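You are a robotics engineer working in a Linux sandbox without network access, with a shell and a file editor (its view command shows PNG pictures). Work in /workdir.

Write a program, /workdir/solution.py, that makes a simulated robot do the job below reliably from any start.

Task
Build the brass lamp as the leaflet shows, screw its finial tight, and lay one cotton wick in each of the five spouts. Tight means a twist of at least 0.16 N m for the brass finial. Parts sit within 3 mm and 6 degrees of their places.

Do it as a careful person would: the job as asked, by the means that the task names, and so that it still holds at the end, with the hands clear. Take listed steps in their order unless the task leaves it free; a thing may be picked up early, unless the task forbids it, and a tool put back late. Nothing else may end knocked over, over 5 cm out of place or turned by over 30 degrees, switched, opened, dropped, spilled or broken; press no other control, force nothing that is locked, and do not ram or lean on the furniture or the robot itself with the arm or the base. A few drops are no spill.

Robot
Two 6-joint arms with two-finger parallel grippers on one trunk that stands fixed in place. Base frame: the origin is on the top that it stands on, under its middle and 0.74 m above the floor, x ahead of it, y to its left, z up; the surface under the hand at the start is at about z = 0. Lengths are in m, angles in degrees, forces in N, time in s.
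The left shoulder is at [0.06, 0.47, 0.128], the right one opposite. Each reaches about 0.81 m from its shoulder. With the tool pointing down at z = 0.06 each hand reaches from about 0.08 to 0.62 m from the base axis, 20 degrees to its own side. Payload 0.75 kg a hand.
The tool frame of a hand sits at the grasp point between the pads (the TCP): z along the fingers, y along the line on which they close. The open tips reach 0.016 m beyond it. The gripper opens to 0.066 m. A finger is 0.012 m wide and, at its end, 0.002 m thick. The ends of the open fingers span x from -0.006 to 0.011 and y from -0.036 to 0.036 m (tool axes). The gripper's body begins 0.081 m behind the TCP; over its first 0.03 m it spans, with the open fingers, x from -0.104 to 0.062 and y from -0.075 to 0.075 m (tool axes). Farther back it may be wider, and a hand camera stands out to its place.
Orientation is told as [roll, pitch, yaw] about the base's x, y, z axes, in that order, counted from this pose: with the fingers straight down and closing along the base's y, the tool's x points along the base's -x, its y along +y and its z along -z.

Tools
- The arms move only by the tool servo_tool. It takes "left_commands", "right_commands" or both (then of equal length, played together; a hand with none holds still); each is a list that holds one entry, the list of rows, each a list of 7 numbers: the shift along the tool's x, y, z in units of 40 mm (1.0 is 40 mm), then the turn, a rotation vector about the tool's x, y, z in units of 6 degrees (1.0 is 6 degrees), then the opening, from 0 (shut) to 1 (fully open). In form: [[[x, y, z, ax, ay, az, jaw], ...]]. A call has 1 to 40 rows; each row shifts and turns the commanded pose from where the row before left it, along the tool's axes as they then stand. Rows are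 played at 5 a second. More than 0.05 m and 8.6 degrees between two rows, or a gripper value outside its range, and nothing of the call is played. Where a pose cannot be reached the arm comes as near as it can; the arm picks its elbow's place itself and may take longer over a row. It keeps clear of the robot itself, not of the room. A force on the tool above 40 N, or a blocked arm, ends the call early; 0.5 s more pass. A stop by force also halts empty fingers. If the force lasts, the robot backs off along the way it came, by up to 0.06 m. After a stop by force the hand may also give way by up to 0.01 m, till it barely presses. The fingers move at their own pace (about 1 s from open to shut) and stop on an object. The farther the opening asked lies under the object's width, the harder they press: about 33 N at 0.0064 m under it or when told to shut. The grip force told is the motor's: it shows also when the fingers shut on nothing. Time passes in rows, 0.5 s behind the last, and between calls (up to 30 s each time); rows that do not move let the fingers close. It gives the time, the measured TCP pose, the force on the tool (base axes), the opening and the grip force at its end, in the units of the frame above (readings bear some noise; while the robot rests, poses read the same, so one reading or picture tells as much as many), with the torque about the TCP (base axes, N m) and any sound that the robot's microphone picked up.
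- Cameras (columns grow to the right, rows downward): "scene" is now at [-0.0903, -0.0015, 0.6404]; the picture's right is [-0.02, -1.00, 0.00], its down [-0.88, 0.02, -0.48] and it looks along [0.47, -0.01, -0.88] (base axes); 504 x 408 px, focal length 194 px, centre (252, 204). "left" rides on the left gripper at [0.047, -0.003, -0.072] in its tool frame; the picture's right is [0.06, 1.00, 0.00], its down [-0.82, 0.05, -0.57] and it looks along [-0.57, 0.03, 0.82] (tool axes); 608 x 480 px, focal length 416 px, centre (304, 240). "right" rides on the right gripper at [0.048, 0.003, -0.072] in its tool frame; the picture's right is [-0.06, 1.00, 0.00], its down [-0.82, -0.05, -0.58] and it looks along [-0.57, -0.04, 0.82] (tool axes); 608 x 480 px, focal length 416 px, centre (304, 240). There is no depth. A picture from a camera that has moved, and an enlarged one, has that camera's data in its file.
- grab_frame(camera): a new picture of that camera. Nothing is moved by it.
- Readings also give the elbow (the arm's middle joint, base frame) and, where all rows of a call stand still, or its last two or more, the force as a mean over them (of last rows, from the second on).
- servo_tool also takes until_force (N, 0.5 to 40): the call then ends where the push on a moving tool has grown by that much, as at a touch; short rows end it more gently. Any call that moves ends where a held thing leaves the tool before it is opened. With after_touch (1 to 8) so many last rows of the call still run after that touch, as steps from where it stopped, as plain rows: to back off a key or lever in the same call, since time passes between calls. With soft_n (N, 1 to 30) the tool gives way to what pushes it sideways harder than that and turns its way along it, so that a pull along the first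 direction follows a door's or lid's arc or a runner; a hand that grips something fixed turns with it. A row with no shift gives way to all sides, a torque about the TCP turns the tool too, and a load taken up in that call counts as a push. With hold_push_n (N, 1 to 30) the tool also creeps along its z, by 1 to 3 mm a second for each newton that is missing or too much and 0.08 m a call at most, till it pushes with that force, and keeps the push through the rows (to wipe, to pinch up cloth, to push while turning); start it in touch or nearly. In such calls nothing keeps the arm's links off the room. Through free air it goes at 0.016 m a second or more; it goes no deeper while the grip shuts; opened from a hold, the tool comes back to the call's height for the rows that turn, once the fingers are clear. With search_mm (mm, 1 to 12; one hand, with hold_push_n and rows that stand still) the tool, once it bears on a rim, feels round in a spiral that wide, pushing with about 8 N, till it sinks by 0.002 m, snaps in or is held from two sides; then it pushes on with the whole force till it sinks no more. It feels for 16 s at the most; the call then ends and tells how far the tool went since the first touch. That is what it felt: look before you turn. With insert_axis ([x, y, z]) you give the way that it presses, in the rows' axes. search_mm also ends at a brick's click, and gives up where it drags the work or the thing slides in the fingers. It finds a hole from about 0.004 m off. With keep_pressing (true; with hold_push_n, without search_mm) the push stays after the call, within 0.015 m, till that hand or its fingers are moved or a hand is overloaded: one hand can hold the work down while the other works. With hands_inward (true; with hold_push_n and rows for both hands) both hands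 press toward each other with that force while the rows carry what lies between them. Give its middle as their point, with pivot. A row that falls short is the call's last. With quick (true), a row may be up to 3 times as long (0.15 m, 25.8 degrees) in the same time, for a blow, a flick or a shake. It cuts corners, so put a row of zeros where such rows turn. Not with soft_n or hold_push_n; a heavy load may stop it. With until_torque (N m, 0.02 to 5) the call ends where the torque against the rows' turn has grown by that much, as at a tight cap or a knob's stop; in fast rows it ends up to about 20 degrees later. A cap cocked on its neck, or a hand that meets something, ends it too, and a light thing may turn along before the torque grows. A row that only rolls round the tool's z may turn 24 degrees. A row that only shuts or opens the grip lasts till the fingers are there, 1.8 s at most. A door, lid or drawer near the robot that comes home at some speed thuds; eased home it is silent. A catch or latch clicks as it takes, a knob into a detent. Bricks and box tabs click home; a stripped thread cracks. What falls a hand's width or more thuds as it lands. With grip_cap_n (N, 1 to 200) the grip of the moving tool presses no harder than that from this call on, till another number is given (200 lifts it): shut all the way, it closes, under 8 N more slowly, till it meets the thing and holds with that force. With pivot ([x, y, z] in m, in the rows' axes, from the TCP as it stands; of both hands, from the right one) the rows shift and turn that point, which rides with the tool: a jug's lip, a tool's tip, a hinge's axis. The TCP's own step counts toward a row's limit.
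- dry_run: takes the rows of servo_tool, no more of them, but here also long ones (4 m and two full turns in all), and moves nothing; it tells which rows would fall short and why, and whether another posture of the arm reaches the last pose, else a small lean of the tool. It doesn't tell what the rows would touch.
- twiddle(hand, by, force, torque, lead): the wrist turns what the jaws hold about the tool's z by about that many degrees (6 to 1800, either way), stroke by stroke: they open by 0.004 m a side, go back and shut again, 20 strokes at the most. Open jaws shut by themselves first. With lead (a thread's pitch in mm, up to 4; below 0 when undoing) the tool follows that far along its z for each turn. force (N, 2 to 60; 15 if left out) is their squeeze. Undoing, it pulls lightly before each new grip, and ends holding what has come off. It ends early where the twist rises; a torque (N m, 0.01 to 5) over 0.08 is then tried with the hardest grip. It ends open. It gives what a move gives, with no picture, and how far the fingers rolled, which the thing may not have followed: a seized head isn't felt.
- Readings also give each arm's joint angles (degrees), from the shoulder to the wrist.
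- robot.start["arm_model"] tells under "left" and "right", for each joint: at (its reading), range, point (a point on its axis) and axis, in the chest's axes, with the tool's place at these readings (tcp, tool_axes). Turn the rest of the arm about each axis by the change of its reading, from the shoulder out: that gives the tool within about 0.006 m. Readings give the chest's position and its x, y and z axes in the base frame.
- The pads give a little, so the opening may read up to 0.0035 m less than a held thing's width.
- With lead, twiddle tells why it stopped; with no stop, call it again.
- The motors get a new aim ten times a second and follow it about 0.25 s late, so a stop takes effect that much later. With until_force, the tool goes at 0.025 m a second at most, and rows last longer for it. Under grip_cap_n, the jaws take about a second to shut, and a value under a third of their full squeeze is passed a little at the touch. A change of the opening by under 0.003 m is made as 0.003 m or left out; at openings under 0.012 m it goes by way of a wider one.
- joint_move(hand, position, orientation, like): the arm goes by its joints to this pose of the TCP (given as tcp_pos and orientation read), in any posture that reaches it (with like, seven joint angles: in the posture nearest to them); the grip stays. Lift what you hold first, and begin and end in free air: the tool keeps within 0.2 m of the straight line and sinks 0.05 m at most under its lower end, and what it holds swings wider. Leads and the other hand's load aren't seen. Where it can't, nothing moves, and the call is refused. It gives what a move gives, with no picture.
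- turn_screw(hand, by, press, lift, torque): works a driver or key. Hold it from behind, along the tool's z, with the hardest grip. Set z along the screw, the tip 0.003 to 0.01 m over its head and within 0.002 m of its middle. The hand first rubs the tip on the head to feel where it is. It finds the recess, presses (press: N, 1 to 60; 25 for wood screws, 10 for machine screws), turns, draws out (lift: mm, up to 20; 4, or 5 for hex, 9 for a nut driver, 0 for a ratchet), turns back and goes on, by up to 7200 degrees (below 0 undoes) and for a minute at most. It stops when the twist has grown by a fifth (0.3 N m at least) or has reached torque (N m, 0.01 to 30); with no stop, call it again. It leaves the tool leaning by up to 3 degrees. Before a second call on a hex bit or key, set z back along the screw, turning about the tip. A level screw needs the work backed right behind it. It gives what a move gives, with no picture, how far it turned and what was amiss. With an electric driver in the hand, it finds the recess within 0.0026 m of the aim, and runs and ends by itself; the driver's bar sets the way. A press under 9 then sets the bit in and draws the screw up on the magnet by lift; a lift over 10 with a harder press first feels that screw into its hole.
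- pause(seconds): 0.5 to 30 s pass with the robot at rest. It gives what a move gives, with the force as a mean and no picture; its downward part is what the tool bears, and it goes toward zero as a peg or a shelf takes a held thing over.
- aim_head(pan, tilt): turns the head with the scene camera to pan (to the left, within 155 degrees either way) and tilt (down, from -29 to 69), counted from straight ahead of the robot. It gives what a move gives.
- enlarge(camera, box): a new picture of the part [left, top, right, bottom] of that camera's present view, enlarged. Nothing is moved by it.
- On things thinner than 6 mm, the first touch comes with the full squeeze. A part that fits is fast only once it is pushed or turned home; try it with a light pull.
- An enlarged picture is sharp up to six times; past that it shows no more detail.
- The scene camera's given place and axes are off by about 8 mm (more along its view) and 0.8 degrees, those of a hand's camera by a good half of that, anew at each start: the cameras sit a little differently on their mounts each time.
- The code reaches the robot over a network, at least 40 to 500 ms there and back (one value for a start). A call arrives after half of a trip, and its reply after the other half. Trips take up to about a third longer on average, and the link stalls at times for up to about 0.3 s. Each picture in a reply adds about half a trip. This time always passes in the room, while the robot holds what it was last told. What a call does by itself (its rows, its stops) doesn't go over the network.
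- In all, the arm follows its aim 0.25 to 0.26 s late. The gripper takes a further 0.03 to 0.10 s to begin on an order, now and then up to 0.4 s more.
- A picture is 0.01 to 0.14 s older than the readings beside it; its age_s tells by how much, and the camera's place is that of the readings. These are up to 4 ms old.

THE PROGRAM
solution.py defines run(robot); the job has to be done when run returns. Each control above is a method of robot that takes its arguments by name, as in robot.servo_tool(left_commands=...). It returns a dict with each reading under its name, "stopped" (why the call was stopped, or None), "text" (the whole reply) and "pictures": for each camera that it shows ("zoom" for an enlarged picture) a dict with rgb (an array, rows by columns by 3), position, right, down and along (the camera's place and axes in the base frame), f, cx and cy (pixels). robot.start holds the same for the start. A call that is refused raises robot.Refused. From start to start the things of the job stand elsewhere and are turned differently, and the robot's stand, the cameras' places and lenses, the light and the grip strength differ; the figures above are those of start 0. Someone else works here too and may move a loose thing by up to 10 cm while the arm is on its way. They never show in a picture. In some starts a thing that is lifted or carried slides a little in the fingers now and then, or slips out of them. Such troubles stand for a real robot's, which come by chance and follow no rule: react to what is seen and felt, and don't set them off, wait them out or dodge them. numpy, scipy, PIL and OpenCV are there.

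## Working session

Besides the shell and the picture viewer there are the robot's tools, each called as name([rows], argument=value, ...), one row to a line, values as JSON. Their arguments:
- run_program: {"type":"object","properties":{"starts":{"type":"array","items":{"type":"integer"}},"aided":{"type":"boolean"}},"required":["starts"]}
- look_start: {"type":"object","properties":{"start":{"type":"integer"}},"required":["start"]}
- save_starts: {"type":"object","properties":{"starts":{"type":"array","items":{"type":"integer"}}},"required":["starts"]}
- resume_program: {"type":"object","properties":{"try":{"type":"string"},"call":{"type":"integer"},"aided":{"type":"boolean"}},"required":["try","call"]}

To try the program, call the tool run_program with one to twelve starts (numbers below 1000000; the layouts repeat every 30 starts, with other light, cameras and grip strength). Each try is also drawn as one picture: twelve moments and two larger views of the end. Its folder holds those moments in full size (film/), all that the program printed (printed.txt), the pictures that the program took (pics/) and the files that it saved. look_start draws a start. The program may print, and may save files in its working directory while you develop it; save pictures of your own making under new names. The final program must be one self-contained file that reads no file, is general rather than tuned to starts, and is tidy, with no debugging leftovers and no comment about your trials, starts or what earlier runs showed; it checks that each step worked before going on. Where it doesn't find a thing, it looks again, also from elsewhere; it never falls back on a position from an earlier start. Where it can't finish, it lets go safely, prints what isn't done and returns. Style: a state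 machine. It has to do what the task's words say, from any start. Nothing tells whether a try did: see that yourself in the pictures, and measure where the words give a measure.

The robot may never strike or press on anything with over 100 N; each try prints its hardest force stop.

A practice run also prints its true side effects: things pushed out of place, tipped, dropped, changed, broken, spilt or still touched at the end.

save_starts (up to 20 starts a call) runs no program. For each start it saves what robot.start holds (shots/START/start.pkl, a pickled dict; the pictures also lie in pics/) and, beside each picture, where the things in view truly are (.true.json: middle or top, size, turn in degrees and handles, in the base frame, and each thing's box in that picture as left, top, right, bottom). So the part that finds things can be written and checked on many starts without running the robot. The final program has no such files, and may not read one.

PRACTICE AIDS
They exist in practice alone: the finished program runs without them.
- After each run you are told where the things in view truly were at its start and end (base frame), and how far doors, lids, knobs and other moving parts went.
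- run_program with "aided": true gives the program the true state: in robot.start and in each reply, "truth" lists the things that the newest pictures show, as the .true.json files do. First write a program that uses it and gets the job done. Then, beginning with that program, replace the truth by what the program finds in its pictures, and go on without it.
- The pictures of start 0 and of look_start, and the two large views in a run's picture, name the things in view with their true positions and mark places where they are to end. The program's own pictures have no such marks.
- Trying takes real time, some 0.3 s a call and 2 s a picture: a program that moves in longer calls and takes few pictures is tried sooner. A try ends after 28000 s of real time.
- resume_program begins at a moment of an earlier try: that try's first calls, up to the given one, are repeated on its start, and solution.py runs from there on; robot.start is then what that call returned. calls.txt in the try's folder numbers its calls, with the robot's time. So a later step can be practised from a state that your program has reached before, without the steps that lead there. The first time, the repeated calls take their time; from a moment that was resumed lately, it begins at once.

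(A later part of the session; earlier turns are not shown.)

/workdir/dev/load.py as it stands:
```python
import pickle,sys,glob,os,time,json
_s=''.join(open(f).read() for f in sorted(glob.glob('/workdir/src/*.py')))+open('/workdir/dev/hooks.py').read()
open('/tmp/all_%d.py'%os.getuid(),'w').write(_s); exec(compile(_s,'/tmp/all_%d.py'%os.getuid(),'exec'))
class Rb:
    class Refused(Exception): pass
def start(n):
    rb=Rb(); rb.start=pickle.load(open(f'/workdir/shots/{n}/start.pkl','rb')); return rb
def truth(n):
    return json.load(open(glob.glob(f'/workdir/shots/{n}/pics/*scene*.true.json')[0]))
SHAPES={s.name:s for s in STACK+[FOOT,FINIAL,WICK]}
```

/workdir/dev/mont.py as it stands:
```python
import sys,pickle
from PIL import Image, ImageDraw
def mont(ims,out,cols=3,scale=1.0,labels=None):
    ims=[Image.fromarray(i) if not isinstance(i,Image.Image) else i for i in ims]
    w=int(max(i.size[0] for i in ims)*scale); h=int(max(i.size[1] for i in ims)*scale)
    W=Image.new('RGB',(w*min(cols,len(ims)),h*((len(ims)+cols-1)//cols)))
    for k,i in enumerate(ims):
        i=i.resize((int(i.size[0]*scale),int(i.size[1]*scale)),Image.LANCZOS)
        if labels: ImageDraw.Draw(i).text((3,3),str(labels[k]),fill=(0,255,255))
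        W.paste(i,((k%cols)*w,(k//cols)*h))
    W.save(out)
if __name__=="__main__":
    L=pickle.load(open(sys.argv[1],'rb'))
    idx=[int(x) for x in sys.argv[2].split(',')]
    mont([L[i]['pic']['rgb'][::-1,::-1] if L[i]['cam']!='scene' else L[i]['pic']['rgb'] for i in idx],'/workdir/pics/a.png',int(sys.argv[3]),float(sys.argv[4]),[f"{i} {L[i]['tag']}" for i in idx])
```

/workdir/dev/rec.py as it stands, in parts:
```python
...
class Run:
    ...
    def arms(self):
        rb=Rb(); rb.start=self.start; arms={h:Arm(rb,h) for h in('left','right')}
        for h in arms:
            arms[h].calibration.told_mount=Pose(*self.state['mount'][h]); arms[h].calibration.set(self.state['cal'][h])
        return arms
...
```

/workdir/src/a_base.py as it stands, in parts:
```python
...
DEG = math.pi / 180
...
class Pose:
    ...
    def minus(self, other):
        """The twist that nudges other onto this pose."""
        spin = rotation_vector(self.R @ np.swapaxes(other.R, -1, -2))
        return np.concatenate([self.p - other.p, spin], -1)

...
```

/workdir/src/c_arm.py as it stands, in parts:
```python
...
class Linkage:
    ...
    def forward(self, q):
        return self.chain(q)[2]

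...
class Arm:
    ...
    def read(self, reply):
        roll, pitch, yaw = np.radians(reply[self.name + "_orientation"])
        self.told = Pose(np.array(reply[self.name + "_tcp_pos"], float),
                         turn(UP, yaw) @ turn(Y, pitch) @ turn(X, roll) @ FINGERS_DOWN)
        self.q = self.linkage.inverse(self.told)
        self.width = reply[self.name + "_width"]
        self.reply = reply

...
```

run_program(starts=[0], aided=true)

```text
start 0: the program ran to its end; ended at 112 s after 106 calls; force stops 0; side effects: none; picture: runs/011_start0/film.png
truly, at the start (base frame, m): brass lamp foot middle [0.227, -0.022, 0.12], turned 90.0 degrees; brass bell piece middle [0.276, 0.232, 0.028], turned -77.0 degrees; brass large collar middle [0.131, 0.104, 0.018], turned 103.0 degrees; brass vase piece middle [0.304, 0.157, 0.035], turned -146.0 degrees; brass small collar middle [0.112, 0.203, 0.018], turned 90.0 degrees; brass stem bead middle [0.175, 0.256, 0.022], turned -62.0 degrees; brass flared piece middle [0.219, 0.123, 0.025], turned 122.0 degrees; brass top sleeve middle [0.129, -0.064, 0.021], turned 33.0 degrees; brass oil dish middle [0.255, -0.207, 0.025], turned -80.0 degrees; cotton wick middle [0.117, -0.162, 0.023], turned 0.0 degrees; cotton wick middle [0.117, -0.197, 0.023], turned 0.0 degrees; cotton wick middle [0.117, -0.232, 0.023], turned 0.0 degrees; cotton wick middle [0.117, -0.267, 0.023], turned 0.0 degrees; brass finial middle [0.081, 0.006, 0.024], turned -174.0 degrees; brass lamp leaflet middle [0.469, -0.001, 0.133], turned -93.0 degrees; red work board middle [0.202, -0.022, 0.01], turned -90.0 degrees
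truly, at the end (base frame, m): brass lamp foot middle [0.227, -0.022, 0.12], turned 90.0 degrees; brass bell piece middle [0.276, 0.232, 0.028], turned -77.0 degrees; brass large collar middle [0.131, 0.104, 0.018], turned 103.0 degrees; brass vase piece middle [0.304, 0.157, 0.035], turned -146.0 degrees; brass small collar middle [0.112, 0.203, 0.018], turned 90.0 degrees; brass stem bead middle [0.175, 0.256, 0.022], turned -62.0 degrees; brass flared piece middle [0.219, 0.123, 0.025], turned 122.0 degrees; brass top sleeve middle [0.129, -0.064, 0.021], turned 33.0 degrees; brass oil dish middle [0.255, -0.207, 0.025], turned -80.0 degrees; cotton wick middle [0.117, -0.162, 0.023], turned 0.0 degrees; cotton wick middle [0.117, -0.197, 0.023], turned 0.0 degrees; cotton wick middle [0.117, -0.232, 0.023], turned 0.0 degrees; cotton wick middle [0.117, -0.267, 0.023], turned 0.0 degrees; brass finial middle [0.081, 0.006, 0.024], turned -174.0 degrees; brass lamp leaflet middle [0.469, -0.001, 0.133], turned -93.0 degrees; orange t-shirt middle [0.48, -0.451, 0.036], its own corners (two of the hem, then the upper outer ends) [[0.559, -0.447, 0.005], [0.487, -0.455, 0.005], [0.431, -0.353, 0.005], [0.535, -0.528, 0.005]], the middle of its top edge [0.396, -0.428, 0.009], 20% lying open
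43   8.54  87.04  40.    83.28 -93.12] lag [-0.18  0.92  0.68 -0.29 -0.09 -0.15]
[ 84    86] k0 cmd [-61.4    8.54  87.04  40.    83.28 -93.12] lag [-0.16  0.93  0.67 -0.3  -0.06 -0.2 ]
[ 85    87] k0 cmd [-61.37   8.54  87.04  40.    83.28 -93.12] lag [-0.2   0.95  0.63 -0.3  -0.03 -0.18]
[ 86    88] k0 cmd [-61.34   8.54  87.04  40.    83.28 -93.12] lag [-0.16  0.87  0.77 -0.28 -0.23 -0.17]
[ 87    90] k0 cmd [-61.31   8.54  87.04  40.    83.28 -93.12] lag [-0.17  0.93  0.69 -0.29 -0.12 -0.14]
[ 88    91] k0 cmd [-61.28   8.54  87.04  40.    83.28 -93.12] lag [-0.14  0.97  0.63 -0.29 -0.09 -0.16]
[ 89    92] pre2 cmd [-61.28   8.54  89.04  40.    83.28 -93.12] lag [-0.03  0.89  0.4  -0.32 -0.14 -0.06]
[ 90    93] k2 cmd [-61.28   8.54  89.09  40.    83.28 -93.12] lag [-0.05  0.87  0.57 -0.31 -0.19 -0.21]
[ 91    94] k2 cmd [-61.28   8.54  89.14  40.    83.28 -93.12] lag [-0.06  0.89  0.5  -0.32  0.02 -0.21]
[ 92    95] k2 cmd [-61.28   8.54  89.19  40.    83.28 -93.12] lag [-0.02  0.88  0.53 -0.32 -0.01 -0.3 ]
[ 93    96] k2 cmd [-61.28   8.54  89.24  40.    83.28 -93.12] lag [-0.03  0.91  0.49 -0.32  0.08 -0.33]
[ 94    98] k2 cmd [-61.28   8.54  89.29  40.    83.28 -93.12] lag [-0.07  0.89  0.63 -0.41 -0.02 -0.22]
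[ 95    99] k2 cmd [-61.28   8.54  89.34  40.    83.28 -93.12] lag [-0.17  0.89  0.62 -0.21 -0.01 -0.44]
[ 96   100] k2 cmd [-61.28   8.54  89.39  40.    83.28 -93.12] lag [-0.1   0.89  0.57 -0.51  0.01 -0.33]
[ 97   101] k2 cmd [-61.28   8.54  89.44  40.    83.28 -93.12] lag [-0.13  0.92  0.49 -0.32  0.15 -0.39]
[ 98   102] pre4 cmd [-61.28   8.54  89.44  40.    85.28 -93.12] lag [-0.13  0.84  0.61 -0.4  -0.14 -0.1 ]
[ 99   103] k4 cmd [-61.28   8.54  89.44  40.    85.36 -93.12] lag [-0.11  0.83  0.62 -0.4  -0.23 -0.09]
[100   104] k4 cmd [-61.28   8.54  89.44  40.    85.44 -93.12] lag [-0.12  0.88  0.59 -0.4  -0.21 -0.1 ]
[101   106] k4 cmd [-61.28   8.54  89.44  40.    85.52 -93.12] lag [-0.03  0.86  0.6  -0.42 -0.26 -0.26]
[102   107] k4 cmd [-61.28   8.54  89.44  40.    85.6  -93.12] lag [-0.    0.84  0.67 -0.41 -0.18 -0.04]
[103   108] k4 cmd [-61.28   8.54  89.44  40.    85.68 -93.12] lag [-0.01  0.86  0.66 -0.42 -0.21 -0.13]
[104   109] k4 cmd [-61.28   8.54  89.44  40.    85.76 -93.12] lag [-0.05  0.84  0.75 -0.32 -0.31 -0.22]
[105   110] k4 cmd [-61.28   8.54  89.44  40.    85.84 -93.12] lag [-0.07  0.78  0.76 -0.32 -0.17 -0.06]
[106   112] k4 cmd [-61.28   8.54  89.44  40.    85.92 -93.12] lag [-0.05  0.83  0.71 -0.32 -0.02  0.04]
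```

```bash
cd /workdir && cat runs/011_start0/printed.txt | cut -c1-140
```

```text
[  3     4] pre5 cmd [-65.     8.54  84.24  40.    80.   -98.  ] lag [ 0.1   2.29  0.   -0.39  0.11 -0.05]
[  4     5] j5 cmd [-65.     8.54  84.24  40.    80.   -97.88] lag [ 0.09  2.16  0.18 -0.38 -0.09 -0.12]
[  5     6] j5 cmd [-65.     8.54  84.24  40.    80.   -97.76] lag [ 0.1   2.14  0.19 -0.38 -0.08 -0.23]
[  6     7] j5 cmd [-65.     8.54  84.24  40.    80.   -97.64] lag [ 0.09  2.11  0.23 -0.38 -0.09 -0.36]
[  7     8] j5 cmd [-65.     8.54  84.24  40.    80.   -97.52] lag [ 0.1   2.13  0.15 -0.39  0.01  0.11]
[  8     9] j5 cmd [-65.     8.54  84.24  40.    80.   -97.4 ] lag [ 0.08  2.06  0.23 -0.37 -0.08 -0.02]
[  9    10] j5 cmd [-65.     8.54  84.24  40.    80.   -97.28] lag [ 0.08  2.05  0.2  -0.38 -0.05 -0.12]
[ 10    11] j5 cmd [-65.     8.54  84.24  40.    80.   -97.16] lag [ 0.08  2.07  0.13 -0.38  0.05 -0.29]
[ 11    12] j5 cmd [-65.     8.54  84.24  40.    80.   -97.04] lag [ 0.08  1.96  0.28 -0.34 -0.05  0.04]
[ 12    13] j5 cmd [-65.     8.54  84.24  40.    80.   -96.92] lag [ 0.08  1.96  0.25 -0.34 -0.02 -0.06]
[ 13    14] j5 cmd [-65.     8.54  84.24  40.    80.   -96.8 ] lag [ 0.08  1.93  0.25 -0.35  0.   -0.16]
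[ 14    15] j5 cmd [-65.     8.54  84.24  40.    80.   -96.68] lag [ 0.06  1.92  0.23 -0.33 -0.   -0.36]
[ 15    16] j5 cmd [-65.     8.54  84.24  40.    80.   -96.56] lag [ 0.09  1.86  0.25 -0.4  -0.07  0.05]
[ 16    17] j5 cmd [-65.     8.54  84.24  40.    80.   -96.44] lag [ 0.08  1.85  0.21 -0.41 -0.03 -0.05]
[ 17    18] j5 cmd [-65.     8.54  84.24  40.    80.   -96.32] lag [ 0.09  1.88  0.15 -0.41  0.05 -0.22]
[ 18    19] j5 cmd [-65.     8.54  84.24  40.    80.   -96.2 ] lag [ 0.08  1.87  0.13 -0.41  0.09 -0.32]
[ 19    20] j5 cmd [-65.     8.54  84.24  40.    80.   -96.08] lag [ 0.08  1.8   0.22 -0.37 -0.    0.01]
[ 20    21] pre0 cmd [-63.5    8.54  84.24  40.    80.   -96.08] lag [-0.12  1.79  0.19 -0.2  -0.04  0.26]
[ 21    22] j0 cmd [-63.47   8.54  84.24  40.    80.   -96.08] lag [-0.15  1.77  0.2  -0.2  -0.04  0.27]
[ 22    23] j0 cmd [-63.44   8.54  84.24  40.    80.   -96.08] lag [-0.05  1.76  0.26 -0.2  -0.09  0.27]
[ 23    24] j0 cmd [-63.41   8.54  84.24  40.    80.   -96.08] lag [-0.07  1.72  0.31 -0.2  -0.11  0.27]
[ 24    25] j0 cmd [-63.38   8.54  84.24  40.    80.   -96.08] lag [-0.09  1.7   0.33 -0.2  -0.11  0.27]
[ 25    26] j0 cmd [-63.35   8.54  84.24  40.    80.   -96.08] lag [ 0.07  1.69  0.33 -0.3  -0.05  0.2 ]
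[ 26    27] j0 cmd [-63.32   8.54  84.24  40.    80.   -96.08] lag [ 0.04  1.69  0.31 -0.3  -0.03  0.21]
[ 27    28] j0 cmd [-63.29   8.54  84.24  40.    80.   -96.08] lag [ 0.02  1.67  0.29 -0.29 -0.04  0.17]
[ 28    29] j0 cmd [-63.26   8.54  84.24  40.    80.   -96.08] lag [ 0.02  1.68  0.25 -0.29 -0.04  0.2 ]
[ 29    30] j0 cmd [-63.23   8.54  84.24  40.    80.   -96.08] lag [ 0.01  1.7   0.21 -0.29  0.03  0.15]
[ 30    31] j0 cmd [-63.2    8.54  84.24  40.    80.   -96.08] lag [ 0.02  1.6   0.28 -0.38 -0.09  0.2 ]
[ 31    32] j0 cmd [-63.17   8.54  84.24  40.    80.   -96.08] lag [-0.    1.59  0.31 -0.38 -0.1   0.2 ]
[ 32    33] j0 cmd [-63.14   8.54  84.24  40.    80.   -96.08] lag [-0.01  1.58  0.3  -0.39 -0.1   0.23]
[ 33    34] j0 cmd [-63.11   8.54  84.24  40.    80.   -96.08] lag [-0.03  1.53  0.28 -0.39 -0.06  0.28]
[ 34    34] j0 cmd [-63.08   8.54  84.24  40.    80.   -96.08] lag [-0.06  1.52  0.29 -0.4  -0.06  0.29]
[ 35    36] j0 cmd [-63.05   8.54  84.24  40.    80.   -96.08] lag [-0.09  1.49  0.31 -0.38 -0.09  0.21]
[ 36    36] j0 cmd [-63.02   8.54  84.24  40.    80.   -96.08] lag [ 0.03  1.46  0.35 -0.38 -0.12  0.24]
[ 37    38] pre2 cmd [-63.02   8.54  86.24  40.    80.   -96.08] lag [ 0.01  1.45  0.19 -0.36 -0.15  0.09]
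[ 38    38] j2 cmd [-63.02   8.54  86.29  40.    80.   -96.08] lag [ 0.01  1.5   0.07 -0.37 -0.03  0.11]
[ 39    39] j2 cmd [-63.02   8.54  86.34  40.    80.   -96.08] lag [-0.04  1.48  0.08 -0.27  0.08  0.03]
[ 40    40] j2 cmd [-63.02   8.54  86.39  40.    80.   -96.08] lag [-0.04  1.47 -0.02 -0.28  0.12  0.07]
[ 41    41] j2 cmd [-63.02   8.54  86.44  40.    80.   -96.08] lag [-0.05  1.45 -0.03 -0.28  0.12  0.06]
[ 42    42] j2 cmd [-63.02   8.54  86.49  40.    80.   -96.08] lag [-0.04  1.43 -0.03 -0.29  0.12  0.12]
[ 43    43] j2 cmd [-63.02   8.54  86.54  40.    80.   -96.08] lag [-0.05  1.34  0.23 -0.28 -0.01  0.05]
[ 44    44] j2 cmd [-63.02   8.54  86.59  40.    80.   -96.08] lag [-0.06  1.32  0.22 -0.27 -0.01  0.03]
[ 45    45] j2 cmd [-63.02   8.54  86.64  40.    80.   -96.08] lag [-0.04  1.38  0.15 -0.28  0.04  0.02]
[ 46    46] j2 cmd [-63.02   8.54  86.69  40.    80.   -96.08] lag [-0.05  1.36  0.13 -0.28  0.04  0.01]
[ 47    47] j2 cmd [-63.02   8.54  86.74  40.    80.   -96.08] lag [-0.03  1.3   0.3  -0.27 -0.   -0.08]
[ 48    48] j2 cmd [-63.02   8.54  86.79  40.    80.   -96.08] lag [-0.1   1.32  0.21 -0.29  0.1  -0.04]
[ 49    49] j2 cmd [-63.02   8.54  86.84  40.    80.   -96.08] lag [-0.1   1.3   0.19 -0.28  0.09 -0.04]
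[ 50    50] j2 cmd [-63.02   8.54  86.89  40.    80.   -96.08] lag [-0.09  1.28  0.14 -0.29  0.1  -0.03]
[ 51    51] j2 cmd [-63.02   8.54  86.94  40.    80.   -96.08] lag [-0.09  1.28  0.09 -0.29  0.1  -0.03]
[ 52    52] j2 cmd [-63.02   8.54  86.99  40.    80.   -96.08] lag [-0.1   1.26  0.1  -0.28  0.08 -0.05]
[ 53    53] j2 cmd [-63.02   8.54  87.04  40.    80.   -96.08] lag [-0.11  1.24  0.2  -0.29  0.11 -0.08]
[ 54    54] pre4 cmd [-63.02   8.54  87.04  40.    82.   -96.08] lag [-0.08  1.28  0.2  -0.3   0.02  0.03]
[ 55    55] j4 cmd [-63.02   8.54  87.04  40.    82.08 -96.08] lag [-0.11  1.29  0.2  -0.21  0.06 -0.01]
[ 56    56] j4 cmd [-63.02   8.54  87.04  40.    82.16 -96.08] lag [-0.1   1.27  0.24 -0.21 -0.05 -0.02]
[ 57    57] j4 cmd [-63.02   8.54  87.04  40.    82.24 -96.08] lag [-0.1   1.19  0.41 -0.2  -0.19 -0.08]
[ 58    58] j4 cmd [-63.02   8.54  87.04  40.    82.32 -96.08] lag [-0.1   1.18  0.43 -0.2  -0.28 -0.08]
[ 59    59] j4 cmd [-63.02   8.54  87.04  40.    82.4  -96.08] lag [-0.08  1.2   0.47 -0.21 -0.28 -0.03]
[ 60    60] j4 cmd [-63.02   8.54  87.04  40.    82.48 -96.08] lag [-0.07  1.16  0.65 -0.21 -0.38 -0.11]
[ 61    61] j4 cmd [-63.02   8.54  87.04  40.    82.56 -96.08] lag [-0.08  1.14  0.68 -0.21 -0.47 -0.12]
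[ 62    62] j4 cmd [-63.02   8.54  87.04  40.    82.64 -96.08] lag [-0.1   1.13  0.69 -0.25 -0.1  -0.28]
[ 63    63] j4 cmd [-63.02   8.54  87.04  40.    82.72 -96.08] lag [-0.1   1.13  0.67 -0.25 -0.17 -0.27]
[ 64    64] j4 cmd [-63.02   8.54  87.04  40.    82.8  -96.08] lag [-0.09  1.11  0.69 -0.25 -0.26 -0.27]
[ 65    65] j4 cmd [-63.02   8.54  87.04  40.    82.88 -96.08] lag [-0.1   1.08  0.71 -0.25 -0.33 -0.27]
[ 66    66] j4 cmd [-63.02   8.54  87.04  40.    82.96 -96.08] lag [-0.09  1.07  0.74 -0.25 -0.42 -0.27]
[ 67    67] j4 cmd [-63.02   8.54  87.04  40.    83.04 -96.08] lag [-0.09  1.07  0.74 -0.25 -0.5  -0.27]
[ 68    68] j4 cmd [-63.02   8.54  87.04  40.    83.12 -96.08] lag [-0.09  1.02  0.79 -0.25 -0.59 -0.28]
[ 69    69] j4 cmd [-63.02   8.54  87.04  40.    83.2  -96.08] lag [-0.08  1.07  0.72 -0.26 -0.56 -0.26]
[ 70    70] j4 cmd [-63.02   8.54  87.04  40.    83.28 -96.08] lag [-0.02  1.05  0.74 -0.42 -0.18 -0.19]
[ 71    71] pre5 cmd [-63.02   8.54  87.04  40.    83.28 -94.08] lag [-0.04  1.06  0.73 -0.37 -0.16 -0.5 ]
[ 72    72] k5 cmd [-63.02   8.54  87.04  40.    83.28 -93.96] lag [-0.04  1.05  0.72 -0.39 -0.09 -0.06]
[ 73    73] k5 cmd [-63.02   8.54  87.04  40.    83.28 -93.84] lag [-0.05  0.99  0.77 -0.39 -0.08 -0.19]
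[ 74    74] k5 cmd [-63.02   8.54  87.04  40.    83.28 -93.72] lag [-0.11  1.03  0.73 -0.3   0.07 -0.36]
[ 75    76] k5 cmd [-63.02   8.54  87.04  40.    83.28 -93.6 ] lag [-0.11  1.02  0.7  -0.3   0.1  -0.46]
[ 76    77] k5 cmd [-63.02   8.54  87.04  40.    83.28 -93.48] lag [-0.1   0.98  0.74 -0.28 -0.13 -0.42]
[ 77    78] k5 cmd [-63.02   8.54  87.04  40.    83.28 -93.36] lag [-0.11  0.98  0.76 -0.29 -0.1  -0.48]
[ 78    79] k5 cmd [-63.02   8.54  87.04  40.    83.28 -93.24] lag [-0.1   0.96  0.74 -0.29 -0.1  -0.19]
[ 79    80] k5 cmd [-63.02   8.54  87.04  40.    83.28 -93.12] lag [-0.11  0.98  0.68 -0.29 -0.06 -0.29]
[ 80    81] pre0 cmd [-61.52   8.54  87.04  40.    83.28 -93.12] lag [-0.25  1.03  0.59 -0.3   0.03 -0.21]
[ 81    82] k0 cmd [-61.49   8.54  87.04  40.    83.28 -93.12] lag [-0.26  0.96  0.67 -0.29 -0.09 -0.2 ]
[ 82    84] k0 cmd [-61.46   8.54  87.04  40.    83.28 -93.12] lag [-0.16  0.92  0.71 -0.29 -0.1  -0.18]
[ 83    85] k0 cmd [-61.43   8.54  87.04  40.    83.28 -93.12] lag [-0.18  0.92  0.68 -0.29 -0.09 -0.15]
[ 84    86] k0 cmd [-61.4    8.54  87.04  40.    83.28 -93.12] lag [-0.16  0.93  0.67 -0.3  -0.06 -0.2 ]
[ 85    87] k0 cmd [-61.37   8.54  87.04  40.    83.28 -93.12] lag [-0.2   0.95  0.63 -0.3  -0.03 -0.18]
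[ 86    88] k0 cmd [-61.34   8.54  87.04  40.    83.28 -93.12] lag [-0.16  0.87  0.77 -0.28 -0.23 -0.17]
[ 87    90] k0 cmd [-61.31   8.54  87.04  40.    83.28 -93.12] lag [-0.17  0.93  0.69 -0.29 -0.12 -0.14]
[ 88    91] k0 cmd [-61.28   8.54  87.04  40.    83.28 -93.12] lag [-0.14  0.97  0.63 -0.29 -0.09 -0.16]
[ 89    92] pre2 cmd [-61.28   8.54  89.04  40.    83.28 -93.12] lag [-0.03  0.89  0.4  -0.32 -0.14 -0.06]
[ 90    93] k2 cmd [-61.28   8.54  89.09  40.    83.28 -93.12] lag [-0.05  0.87  0.57 -0.31 -0.19 -0.21]
[ 91    94] k2 cmd [-61.28   8.54  89.14  40.    83.28 -93.12] lag [-0.06  0.89  0.5  -0.32  0.02 -0.21]
[ 92    95] k2 cmd [-61.28   8.54  89.19  40.    83.28 -93.12] lag [-0.02  0.88  0.53 -0.32 -0.01 -0.3 ]
[ 93    96] k2 cmd [-61.28   8.54  89.24  40.    83.28 -93.12] lag [-0.03  0.91  0.49 -0.32  0.08 -0.33]
[ 94    98] k2 cmd [-61.28   8.54  89.29  40.    83.28 -93.12] lag [-0.07  0.89  0.63 -0.41 -0.02 -0.22]
[ 95    99] k2 cmd [-61.28   8.54  89.34  40.    83.28 -93.12] lag [-0.17  0.89  0.62 -0.21 -0.01 -0.44]
[ 96   100] k2 cmd [-61.28   8.54  89.39  40.    83.28 -93.12] lag [-0.1   0.89  0.57 -0.51  0.01 -0.33]
[ 97   101] k2 cmd [-61.28   8.54  89.44  40.    83.28 -93.12] lag [-0.13  0.92  0.49 -0.32  0.15 -0.39]
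[ 98   102] pre4 cmd [-61.28   8.54  89.44  40.    85.28 -93.12] lag [-0.13  0.84  0.61 -0.4  -0.14 -0.1 ]
[ 99   103] k4 cmd [-61.28   8.54  89.44  40.    85.36 -93.12] lag [-0.11  0.83  0.62 -0.4  -0.23 -0.09]
[100   104] k4 cmd [-61.28   8.54  89.44  40.    85.44 -93.12] lag [-0.12  0.88  0.59 -0.4  -0.21 -0.1 ]
[101   106] k4 cmd [-61.28   8.54  89.44  40.    85.52 -93.12] lag [-0.03  0.86  0.6  -0.42 -0.26 -0.26]
[102   107] k4 cmd [-61.28   8.54  89.44  40.    85.6  -93.12] lag [-0.    0.84  0.67 -0.41 -0.18 -0.04]
[103   108] k4 cmd [-61.28   8.54  89.44  40.    85.68 -93.12] lag [-0.01  0.86  0.66 -0.42 -0.21 -0.13]
[104   109] k4 cmd [-61.28   8.54  89.44  40.    85.76 -93.12] lag [-0.05  0.84  0.75 -0.32 -0.31 -0.22]
[105   110] k4 cmd [-61.28   8.54  89.44  40.    85.84 -93.12] lag [-0.07  0.78  0.76 -0.32 -0.17 -0.06]
[106   112] k4 cmd [-61.28   8.54  89.44  40.    85.92 -93.12] lag [-0.05  0.83  0.71 -0.32 -0.02  0.04]
```

```bash
cd /workdir && cat > dev/fr3.py <<'E'
import sys; _a=sys.argv[1:]; __name__='x'
exec(open('/workdir/dev/rec.py').read())
np.set_printoptions(precision=2,suppress=True,linewidth=200,floatmode='fixed',sign=' ')
r=Run(_a[0]); a=r.arms()['left']
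def jac(q):
    p0=a.linkage.forward(q); return np.array([a.linkage.forward(q+1e-6*e).minus(p0)/1e-6 for e in np.eye(6)]).T
for k in r.kept:
    rep=r.record[k['call']-1][2]; J=jac(k['q'])
    tau=J.T@np.r_[rep['left_contact_force'],rep['left_moment']]
    j=np.radians(np.delete(rep['left_joint angles'],2))*a.linkage.signs
    print('%3d %-5s'%(k['call'],k['tag']),'lag',(k['q']-k['command'])/DEG,'jlag',(j-k['command'])/DEG,'tau',tau)
E
python dev/fr3.py 011 | head -80
```

```text
  3 pre5  lag [ 0.10  2.29  0.00 -0.39  0.11 -0.05] jlag [ 0.10  2.26  0.16 -0.40  0.00  0.00] tau [-1.61  0.41 -2.36  0.23 -1.90 -0.04]
  4 j5    lag [ 0.09  2.16  0.18 -0.38 -0.09 -0.12] jlag [ 0.10  2.16  0.16 -0.40  0.00 -0.12] tau [-1.09  0.62 -1.70  0.15 -1.52 -0.03]
  5 j5    lag [ 0.10  2.14  0.19 -0.38 -0.08 -0.23] jlag [ 0.10  2.16  0.16 -0.40 -0.10 -0.24] tau [-1.41  0.60 -1.73  0.07 -1.52 -0.04]
  6 j5    lag [ 0.09  2.11  0.23 -0.38 -0.09 -0.36] jlag [ 0.10  2.16  0.26 -0.40 -0.10 -0.36] tau [-0.81  0.35 -1.87  0.35 -1.51  0.01]
  7 j5    lag [ 0.10  2.13  0.15 -0.39  0.01  0.11] jlag [ 0.10  2.06  0.26 -0.40 -0.10  0.12] tau [-1.21  1.07 -0.49 -0.25 -1.13 -0.00]
  8 j5    lag [ 0.08  2.06  0.23 -0.37 -0.08 -0.02] jlag [ 0.10  2.06  0.26 -0.40 -0.10 -0.00] tau [-0.65  0.75 -0.67  0.02 -1.05 -0.01]
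  9 j5    lag [ 0.08  2.05  0.20 -0.38 -0.05 -0.12] jlag [ 0.10  2.06  0.26 -0.40 -0.10 -0.12] tau [-0.87  1.00 -0.48 -0.19 -1.06 -0.03]
 10 j5    lag [ 0.08  2.07  0.13 -0.38  0.05 -0.29] jlag [ 0.10  1.96  0.26 -0.40  0.00 -0.24] tau [-0.60  0.75 -0.61 -0.01 -0.98 -0.01]
 11 j5    lag [ 0.08  1.96  0.28 -0.34 -0.05  0.04] jlag [ 0.10  1.96  0.26 -0.40  0.00  0.14] tau [-0.46  1.13 -0.11 -0.12 -0.79  0.03]
 12 j5    lag [ 0.08  1.96  0.25 -0.34 -0.02 -0.06] jlag [ 0.10  1.96  0.26 -0.40  0.00  0.02] tau [-0.33  0.76 -0.45  0.02 -0.82 -0.02]
 13 j5    lag [ 0.08  1.93  0.25 -0.35  0.00 -0.16] jlag [ 0.10  1.96  0.16 -0.40  0.00 -0.10] tau [-0.19  0.28 -0.29  0.05 -0.46 -0.01]
 14 j5    lag [ 0.06  1.92  0.23 -0.33 -0.00 -0.36] jlag [ 0.10  1.96  0.16 -0.40  0.00 -0.22] tau [-0.63  0.73 -0.61 -0.04 -0.96  0.04]
 15 j5    lag [ 0.09  1.86  0.25 -0.40 -0.07  0.05] jlag [ 0.10  1.86  0.16 -0.40  0.00  0.16] tau [-0.38  1.01 -0.03 -0.15 -0.68 -0.03]
 16 j5    lag [ 0.08  1.85  0.21 -0.41 -0.03 -0.05] jlag [ 0.10  1.86  0.16 -0.40  0.00  0.04] tau [-0.28  1.10  0.19 -0.17 -0.51 -0.01]
 17 j5    lag [ 0.09  1.88  0.15 -0.41  0.05 -0.22] jlag [ 0.10  1.86  0.16 -0.40  0.00 -0.08] tau [-0.40  0.57 -0.67  0.09 -0.84  0.01]
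 18 j5    lag [ 0.08  1.87  0.13 -0.41  0.09 -0.32] jlag [ 0.10  1.86  0.16 -0.40  0.00 -0.20] tau [-0.58  0.40 -0.75  0.04 -0.83 -0.00]
 19 j5    lag [ 0.08  1.80  0.22 -0.37 -0.00  0.01] jlag [ 0.10  1.76  0.16 -0.40  0.00  0.08] tau [-0.50  0.30 -0.56  0.05 -0.58  0.00]
 20 pre0  lag [-0.12  1.79  0.19 -0.20 -0.04  0.26] jlag [-0.10  1.76  0.16 -0.20  0.00  0.38] tau [-0.60  0.41 -1.23  0.12 -1.11  0.00]
 21 j0    lag [-0.15  1.77  0.20 -0.20 -0.04  0.27] jlag [-0.13  1.76  0.16 -0.20  0.00  0.38] tau [-0.99  0.35 -1.24  0.03 -1.11 -0.01]
 22 j0    lag [-0.05  1.76  0.26 -0.20 -0.09  0.27] jlag [-0.06  1.76  0.26 -0.20  0.00  0.38] tau [-1.27 -0.10 -2.03  0.18 -1.39 -0.00]
 23 j0    lag [-0.07  1.72  0.31 -0.20 -0.11  0.27] jlag [-0.09  1.76  0.26 -0.20 -0.10  0.38] tau [-0.70  0.20 -1.51  0.20 -1.14  0.00]
 24 j0    lag [-0.09  1.70  0.33 -0.20 -0.11  0.27] jlag [-0.12  1.66  0.26 -0.20 -0.10  0.38] tau [-0.38 -0.07 -1.69  0.40 -1.11  0.01]
 25 j0    lag [ 0.07  1.69  0.33 -0.30 -0.05  0.20] jlag [ 0.15  1.66  0.36 -0.40 -0.10  0.28] tau [-0.50  0.82 -0.46  0.03 -0.75  0.02]
 26 j0    lag [ 0.04  1.69  0.31 -0.30 -0.03  0.21] jlag [ 0.12  1.66  0.36 -0.40 -0.10  0.28] tau [-0.45  0.63  0.19 -0.16 -0.26  0.02]
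 27 j0    lag [ 0.02  1.67  0.29 -0.29 -0.04  0.17] jlag [ 0.09  1.66  0.26 -0.40 -0.10  0.28] tau [ 0.03  0.83  0.38 -0.09 -0.21  0.02]
 28 j0    lag [ 0.02  1.68  0.25 -0.29 -0.04  0.20] jlag [ 0.06  1.66  0.26 -0.40 -0.10  0.28] tau [-0.29  0.31 -0.03 -0.03 -0.26  0.02]
 29 j0    lag [ 0.01  1.70  0.21 -0.29  0.03  0.15] jlag [ 0.03  1.56  0.26 -0.40 -0.10  0.28] tau [-0.58  0.54 -0.87  0.12 -0.96  0.01]
 30 j0    lag [ 0.02  1.60  0.28 -0.38 -0.09  0.20] jlag [ 0.00  1.56  0.26 -0.40 -0.10  0.28] tau [-0.22  0.22 -1.28  0.35 -1.05 -0.04]
 31 j0    lag [-0.00  1.59  0.31 -0.38 -0.10  0.20] jlag [ 0.07  1.56  0.26 -0.40 -0.10  0.28] tau [-0.76  0.94 -0.62 -0.06 -0.95 -0.01]
 32 j0    lag [-0.01  1.58  0.30 -0.39 -0.10  0.23] jlag [ 0.04  1.56  0.26 -0.40 -0.10  0.28] tau [-0.76  0.42 -0.83  0.07 -0.87  0.03]
 33 j0    lag [-0.03  1.53  0.28 -0.39 -0.06  0.28] jlag [ 0.01  1.56  0.36 -0.40 -0.10  0.28] tau [-0.89  0.95 -0.55 -0.17 -0.94 -0.00]
 34 j0    lag [-0.06  1.52  0.29 -0.40 -0.06  0.29] jlag [-0.02  1.46  0.36 -0.40 -0.10  0.28] tau [-0.64  0.54 -0.88  0.03 -0.95 -0.03]
 35 j0    lag [-0.09  1.49  0.31 -0.38 -0.09  0.21] jlag [-0.05  1.46  0.36 -0.40 -0.10  0.28] tau [-0.11  0.39 -0.61  0.23 -0.65  0.05]
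 36 j0    lag [ 0.03  1.46  0.35 -0.38 -0.12  0.24] jlag [ 0.02  1.46  0.36 -0.40 -0.10  0.28] tau [-0.53  0.49 -0.80  0.10 -0.76 -0.00]
 37 pre2  lag [ 0.01  1.45  0.19 -0.36 -0.15  0.09] jlag [ 0.02  1.46  0.16 -0.40 -0.10  0.18] tau [-0.93 -0.20 -2.00  0.35 -1.41 -0.01]
 38 j2    lag [ 0.01  1.50  0.07 -0.37 -0.03  0.11] jlag [ 0.02  1.46  0.11 -0.40 -0.10  0.18] tau [-0.70 -0.31 -1.80  0.38 -1.16 -0.01]
 39 j2    lag [-0.04  1.48  0.08 -0.27  0.08  0.03] jlag [ 0.02  1.46  0.16 -0.40  0.00  0.18] tau [-0.21  0.74 -0.24 -0.10 -0.72 -0.02]
 40 j2    lag [-0.04  1.47 -0.02 -0.28  0.12  0.07] jlag [ 0.02  1.36  0.11 -0.40  0.00  0.18] tau [-0.36  0.18 -0.80  0.06 -0.85 -0.03]
 41 j2    lag [-0.05  1.45 -0.03 -0.28  0.12  0.06] jlag [ 0.02  1.36  0.06 -0.40  0.00  0.18] tau [-0.40  0.16 -1.14  0.16 -1.02  0.00]
 42 j2    lag [-0.04  1.43 -0.03 -0.29  0.12  0.12] jlag [ 0.02  1.36  0.11 -0.40  0.00  0.18] tau [-0.48 -0.27 -1.74  0.37 -1.16 -0.01]
 43 j2    lag [-0.05  1.34  0.23 -0.28 -0.01  0.05] jlag [ 0.02  1.36  0.16 -0.40  0.00  0.18] tau [-1.27 -0.20 -2.14  0.26 -1.45 -0.01]
 44 j2    lag [-0.06  1.32  0.22 -0.27 -0.01  0.03] jlag [ 0.02  1.36  0.11 -0.40  0.00  0.18] tau [-0.62  0.06 -1.16  0.16 -0.83 -0.01]
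 45 j2    lag [-0.04  1.38  0.15 -0.28  0.04  0.02] jlag [ 0.02  1.36  0.26 -0.30  0.00  0.08] tau [-0.82 -0.19 -1.78  0.26 -1.11  0.02]
 46 j2    lag [-0.05  1.36  0.13 -0.28  0.04  0.01] jlag [ 0.02  1.26  0.21 -0.30  0.00  0.08] tau [-0.61 -0.02 -1.44  0.24 -0.95 -0.01]
 47 j2    lag [-0.03  1.30  0.30 -0.27 -0.00 -0.08] jlag [ 0.02  1.26  0.26 -0.30  0.00 -0.02] tau [-0.68 -0.12 -1.68  0.30 -1.13  0.01]
 48 j2    lag [-0.10  1.32  0.21 -0.29  0.10 -0.04] jlag [-0.08  1.26  0.31 -0.30  0.00 -0.02] tau [-0.65  0.18 -0.65 -0.07 -0.72  0.00]
 49 j2    lag [-0.10  1.30  0.19 -0.28  0.09 -0.04] jlag [-0.08  1.26  0.26 -0.30  0.00 -0.02] tau [-0.37  0.04 -0.74  0.07 -0.69 -0.02]
 50 j2    lag [-0.09  1.28  0.14 -0.29  0.10 -0.03] jlag [-0.08  1.26  0.21 -0.30  0.10 -0.02] tau [ 0.26  0.30 -0.44  0.17 -0.56 -0.03]
 51 j2    lag [-0.09  1.28  0.09 -0.29  0.10 -0.03] jlag [-0.08  1.26  0.16 -0.30  0.10 -0.02] tau [-0.46  0.19 -0.85  0.06 -0.74 -0.03]
 52 j2    lag [-0.10  1.26  0.10 -0.28  0.08 -0.05] jlag [-0.08  1.26  0.11 -0.30  0.10 -0.02] tau [-0.72  0.37 -0.81 -0.09 -0.93 -0.03]
 53 j2    lag [-0.11  1.24  0.20 -0.29  0.11 -0.08] jlag [-0.08  1.26  0.26 -0.30  0.10 -0.02] tau [-0.87  0.06 -1.64  0.23 -1.23  0.03]
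 54 pre4  lag [-0.08  1.28  0.20 -0.30  0.02  0.03] jlag [-0.08  1.16  0.36 -0.30  0.00 -0.02] tau [ 0.13  0.37 -0.14  0.05 -0.46  0.01]
 55 j4    lag [-0.11  1.29  0.20 -0.21  0.06 -0.01] jlag [-0.08  1.16  0.36 -0.30 -0.08 -0.02] tau [-0.09  0.45  0.27 -0.18 -0.23  0.02]
 56 j4    lag [-0.10  1.27  0.24 -0.21 -0.05 -0.02] jlag [-0.08  1.16  0.36 -0.30 -0.16 -0.02] tau [-1.10 -0.16 -1.72  0.17 -1.26 -0.01]
 57 j4    lag [-0.10  1.19  0.41 -0.20 -0.19 -0.08] jlag [-0.08  1.16  0.46 -0.30 -0.24 -0.02] tau [-0.76 -0.22 -1.32  0.17 -1.02 -0.01]
 58 j4    lag [-0.10  1.18  0.43 -0.20 -0.28 -0.08] jlag [-0.08  1.16  0.46 -0.30 -0.32 -0.02] tau [-0.39 -0.21 -1.46  0.38 -1.11 -0.00]
 59 j4    lag [-0.08  1.20  0.47 -0.21 -0.28 -0.03] jlag [-0.08  1.16  0.56 -0.30 -0.40 -0.02] tau [-0.65 -0.05 -1.46  0.25 -1.02  0.00]
 60 j4    lag [-0.07  1.16  0.65 -0.21 -0.38 -0.11] jlag [-0.08  1.16  0.76 -0.30 -0.48 -0.02] tau [-0.40 -0.44 -1.74  0.49 -1.09 -0.00]
 61 j4    lag [-0.08  1.14  0.68 -0.21 -0.47 -0.12] jlag [-0.08  1.06  0.76 -0.30 -0.56 -0.02] tau [-0.75  0.03 -1.25  0.19 -1.02  0.01]
 62 j4    lag [-0.10  1.13  0.69 -0.25 -0.10 -0.28] jlag [-0.08  1.06  0.76 -0.30 -0.14 -0.22] tau [ 0.19  0.14  0.28 -0.09 -0.04  0.01]
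 63 j4    lag [-0.10  1.13  0.67 -0.25 -0.17 -0.27] jlag [-0.08  1.06  0.76 -0.30 -0.22 -0.22] tau [-0.37 -0.05 -1.05  0.18 -0.90  0.02]
 64 j4    lag [-0.09  1.11  0.69 -0.25 -0.26 -0.27] jlag [-0.08  1.06  0.76 -0.30 -0.30 -0.22] tau [-0.59  0.26 -0.72 -0.04 -0.82  0.01]
 65 j4    lag [-0.10  1.08  0.71 -0.25 -0.33 -0.27] jlag [-0.08  1.06  0.76 -0.30 -0.38 -0.22] tau [-0.62  0.22 -0.75 -0.05 -0.79  0.01]
 66 j4    lag [-0.09  1.07  0.74 -0.25 -0.42 -0.27] jlag [-0.08  1.06  0.76 -0.30 -0.46 -0.22] tau [-0.62  0.28 -0.54 -0.06 -0.68  0.03]
 67 j4    lag [-0.09  1.07  0.74 -0.25 -0.50 -0.27] jlag [-0.08  1.06  0.76 -0.30 -0.54 -0.22] tau [-0.39  0.09 -0.75  0.01 -0.68 -0.03]
 68 j4    lag [-0.09  1.02  0.79 -0.25 -0.59 -0.28] jlag [-0.08  1.06  0.76 -0.30 -0.62 -0.22] tau [-0.57  0.13 -1.23  0.13 -1.12  0.01]
 69 j4    lag [-0.08  1.07  0.72 -0.26 -0.56 -0.26] jlag [-0.08  0.96  0.86 -0.30 -0.70 -0.22] tau [-0.41  0.14 -1.19  0.19 -1.08 -0.00]
 70 j4    lag [-0.02  1.05  0.74 -0.42 -0.18 -0.19] jlag [ 0.02  0.96  0.86 -0.40 -0.28 -0.12] tau [-0.56 -0.07 -0.76 -0.03 -0.65 -0.02]
 71 pre5  lag [-0.04  1.06  0.73 -0.37 -0.16 -0.50] jlag [ 0.02  0.96  0.86 -0.40 -0.18 -0.42] tau [ 0.42  0.41  0.51 -0.14 -0.01 -0.05]
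 72 k5    lag [-0.04  1.05  0.72 -0.39 -0.09 -0.06] jlag [ 0.02  0.96  0.86 -0.40 -0.18 -0.04] tau [-0.11  0.09 -1.06  0.28 -0.63  0.00]
 73 k5    lag [-0.05  0.99  0.77 -0.39 -0.08 -0.19] jlag [ 0.02  0.96  0.86 -0.40 -0.08 -0.16] tau [ 0.22  0.74  0.69 -0.26 -0.08 -0.03]
 74 k5    lag [-0.11  1.03  0.73 -0.30  0.07 -0.36] jlag [-0.08  0.96  0.76 -0.40  0.02 -0.28] tau [ 0.06  0.33  0.82 -0.36  0.25 -0.03]
 75 k5    lag [-0.11  1.02  0.70 -0.30  0.10 -0.46] jlag [-0.08  0.96  0.76 -0.40  0.02 -0.40] tau [ 0.38  1.13  1.81 -0.64  0.54 -0.03]
 76 k5    lag [-0.10  0.98  0.74 -0.28 -0.13 -0.42] jlag [-0.08  0.96  0.76 -0.40 -0.08 -0.32] tau [-0.12 -0.37 -1.02  0.23 -0.54 -0.05]
 77 k5    lag [-0.11  0.98  0.76 -0.29 -0.10 -0.48] jlag [-0.08  0.96  0.76 -0.40 -0.08 -0.34] tau [ 0.06  0.56  0.07 -0.08 -0.34  0.02]
 78 k5    lag [-0.10  0.96  0.74 -0.29 -0.10 -0.19] jlag [-0.08  0.96  0.76 -0.40 -0.08 -0.06] tau [ 0.46  0.22  1.19 -0.31  0.61  0.00]
 79 k5    lag [-0.11  0.98  0.68 -0.29 -0.06 -0.29] jlag [-0.08  0.96  0.76 -0.40 -0.08 -0.18] tau [-0.03  0.41 -0.04 -0.08 -0.42 -0.02]
 80 pre0  lag [-0.25  1.03  0.59 -0.30  0.03 -0.21] jlag [-0.18  0.96  0.76 -0.40 -0.08 -0.18] tau [-0.05  0.13  0.04 -0.07 -0.13 -0.02]
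 81 k0    lag [-0.26  0.96  0.67 -0.29 -0.09 -0.20] jlag [-0.21  0.96  0.76 -0.30 -0.08 -0.18] tau [-0.36  0.29 -0.06 -0.14 -0.34 -0.01]
 82 k0    lag [-0.16  0.92  0.71 -0.29 -0.10 -0.18] jlag [-0.14  0.96  0.76 -0.30 -0.08 -0.18] tau [ 0.26  0.43  0.53 -0.17  0.09 -0.00]
```

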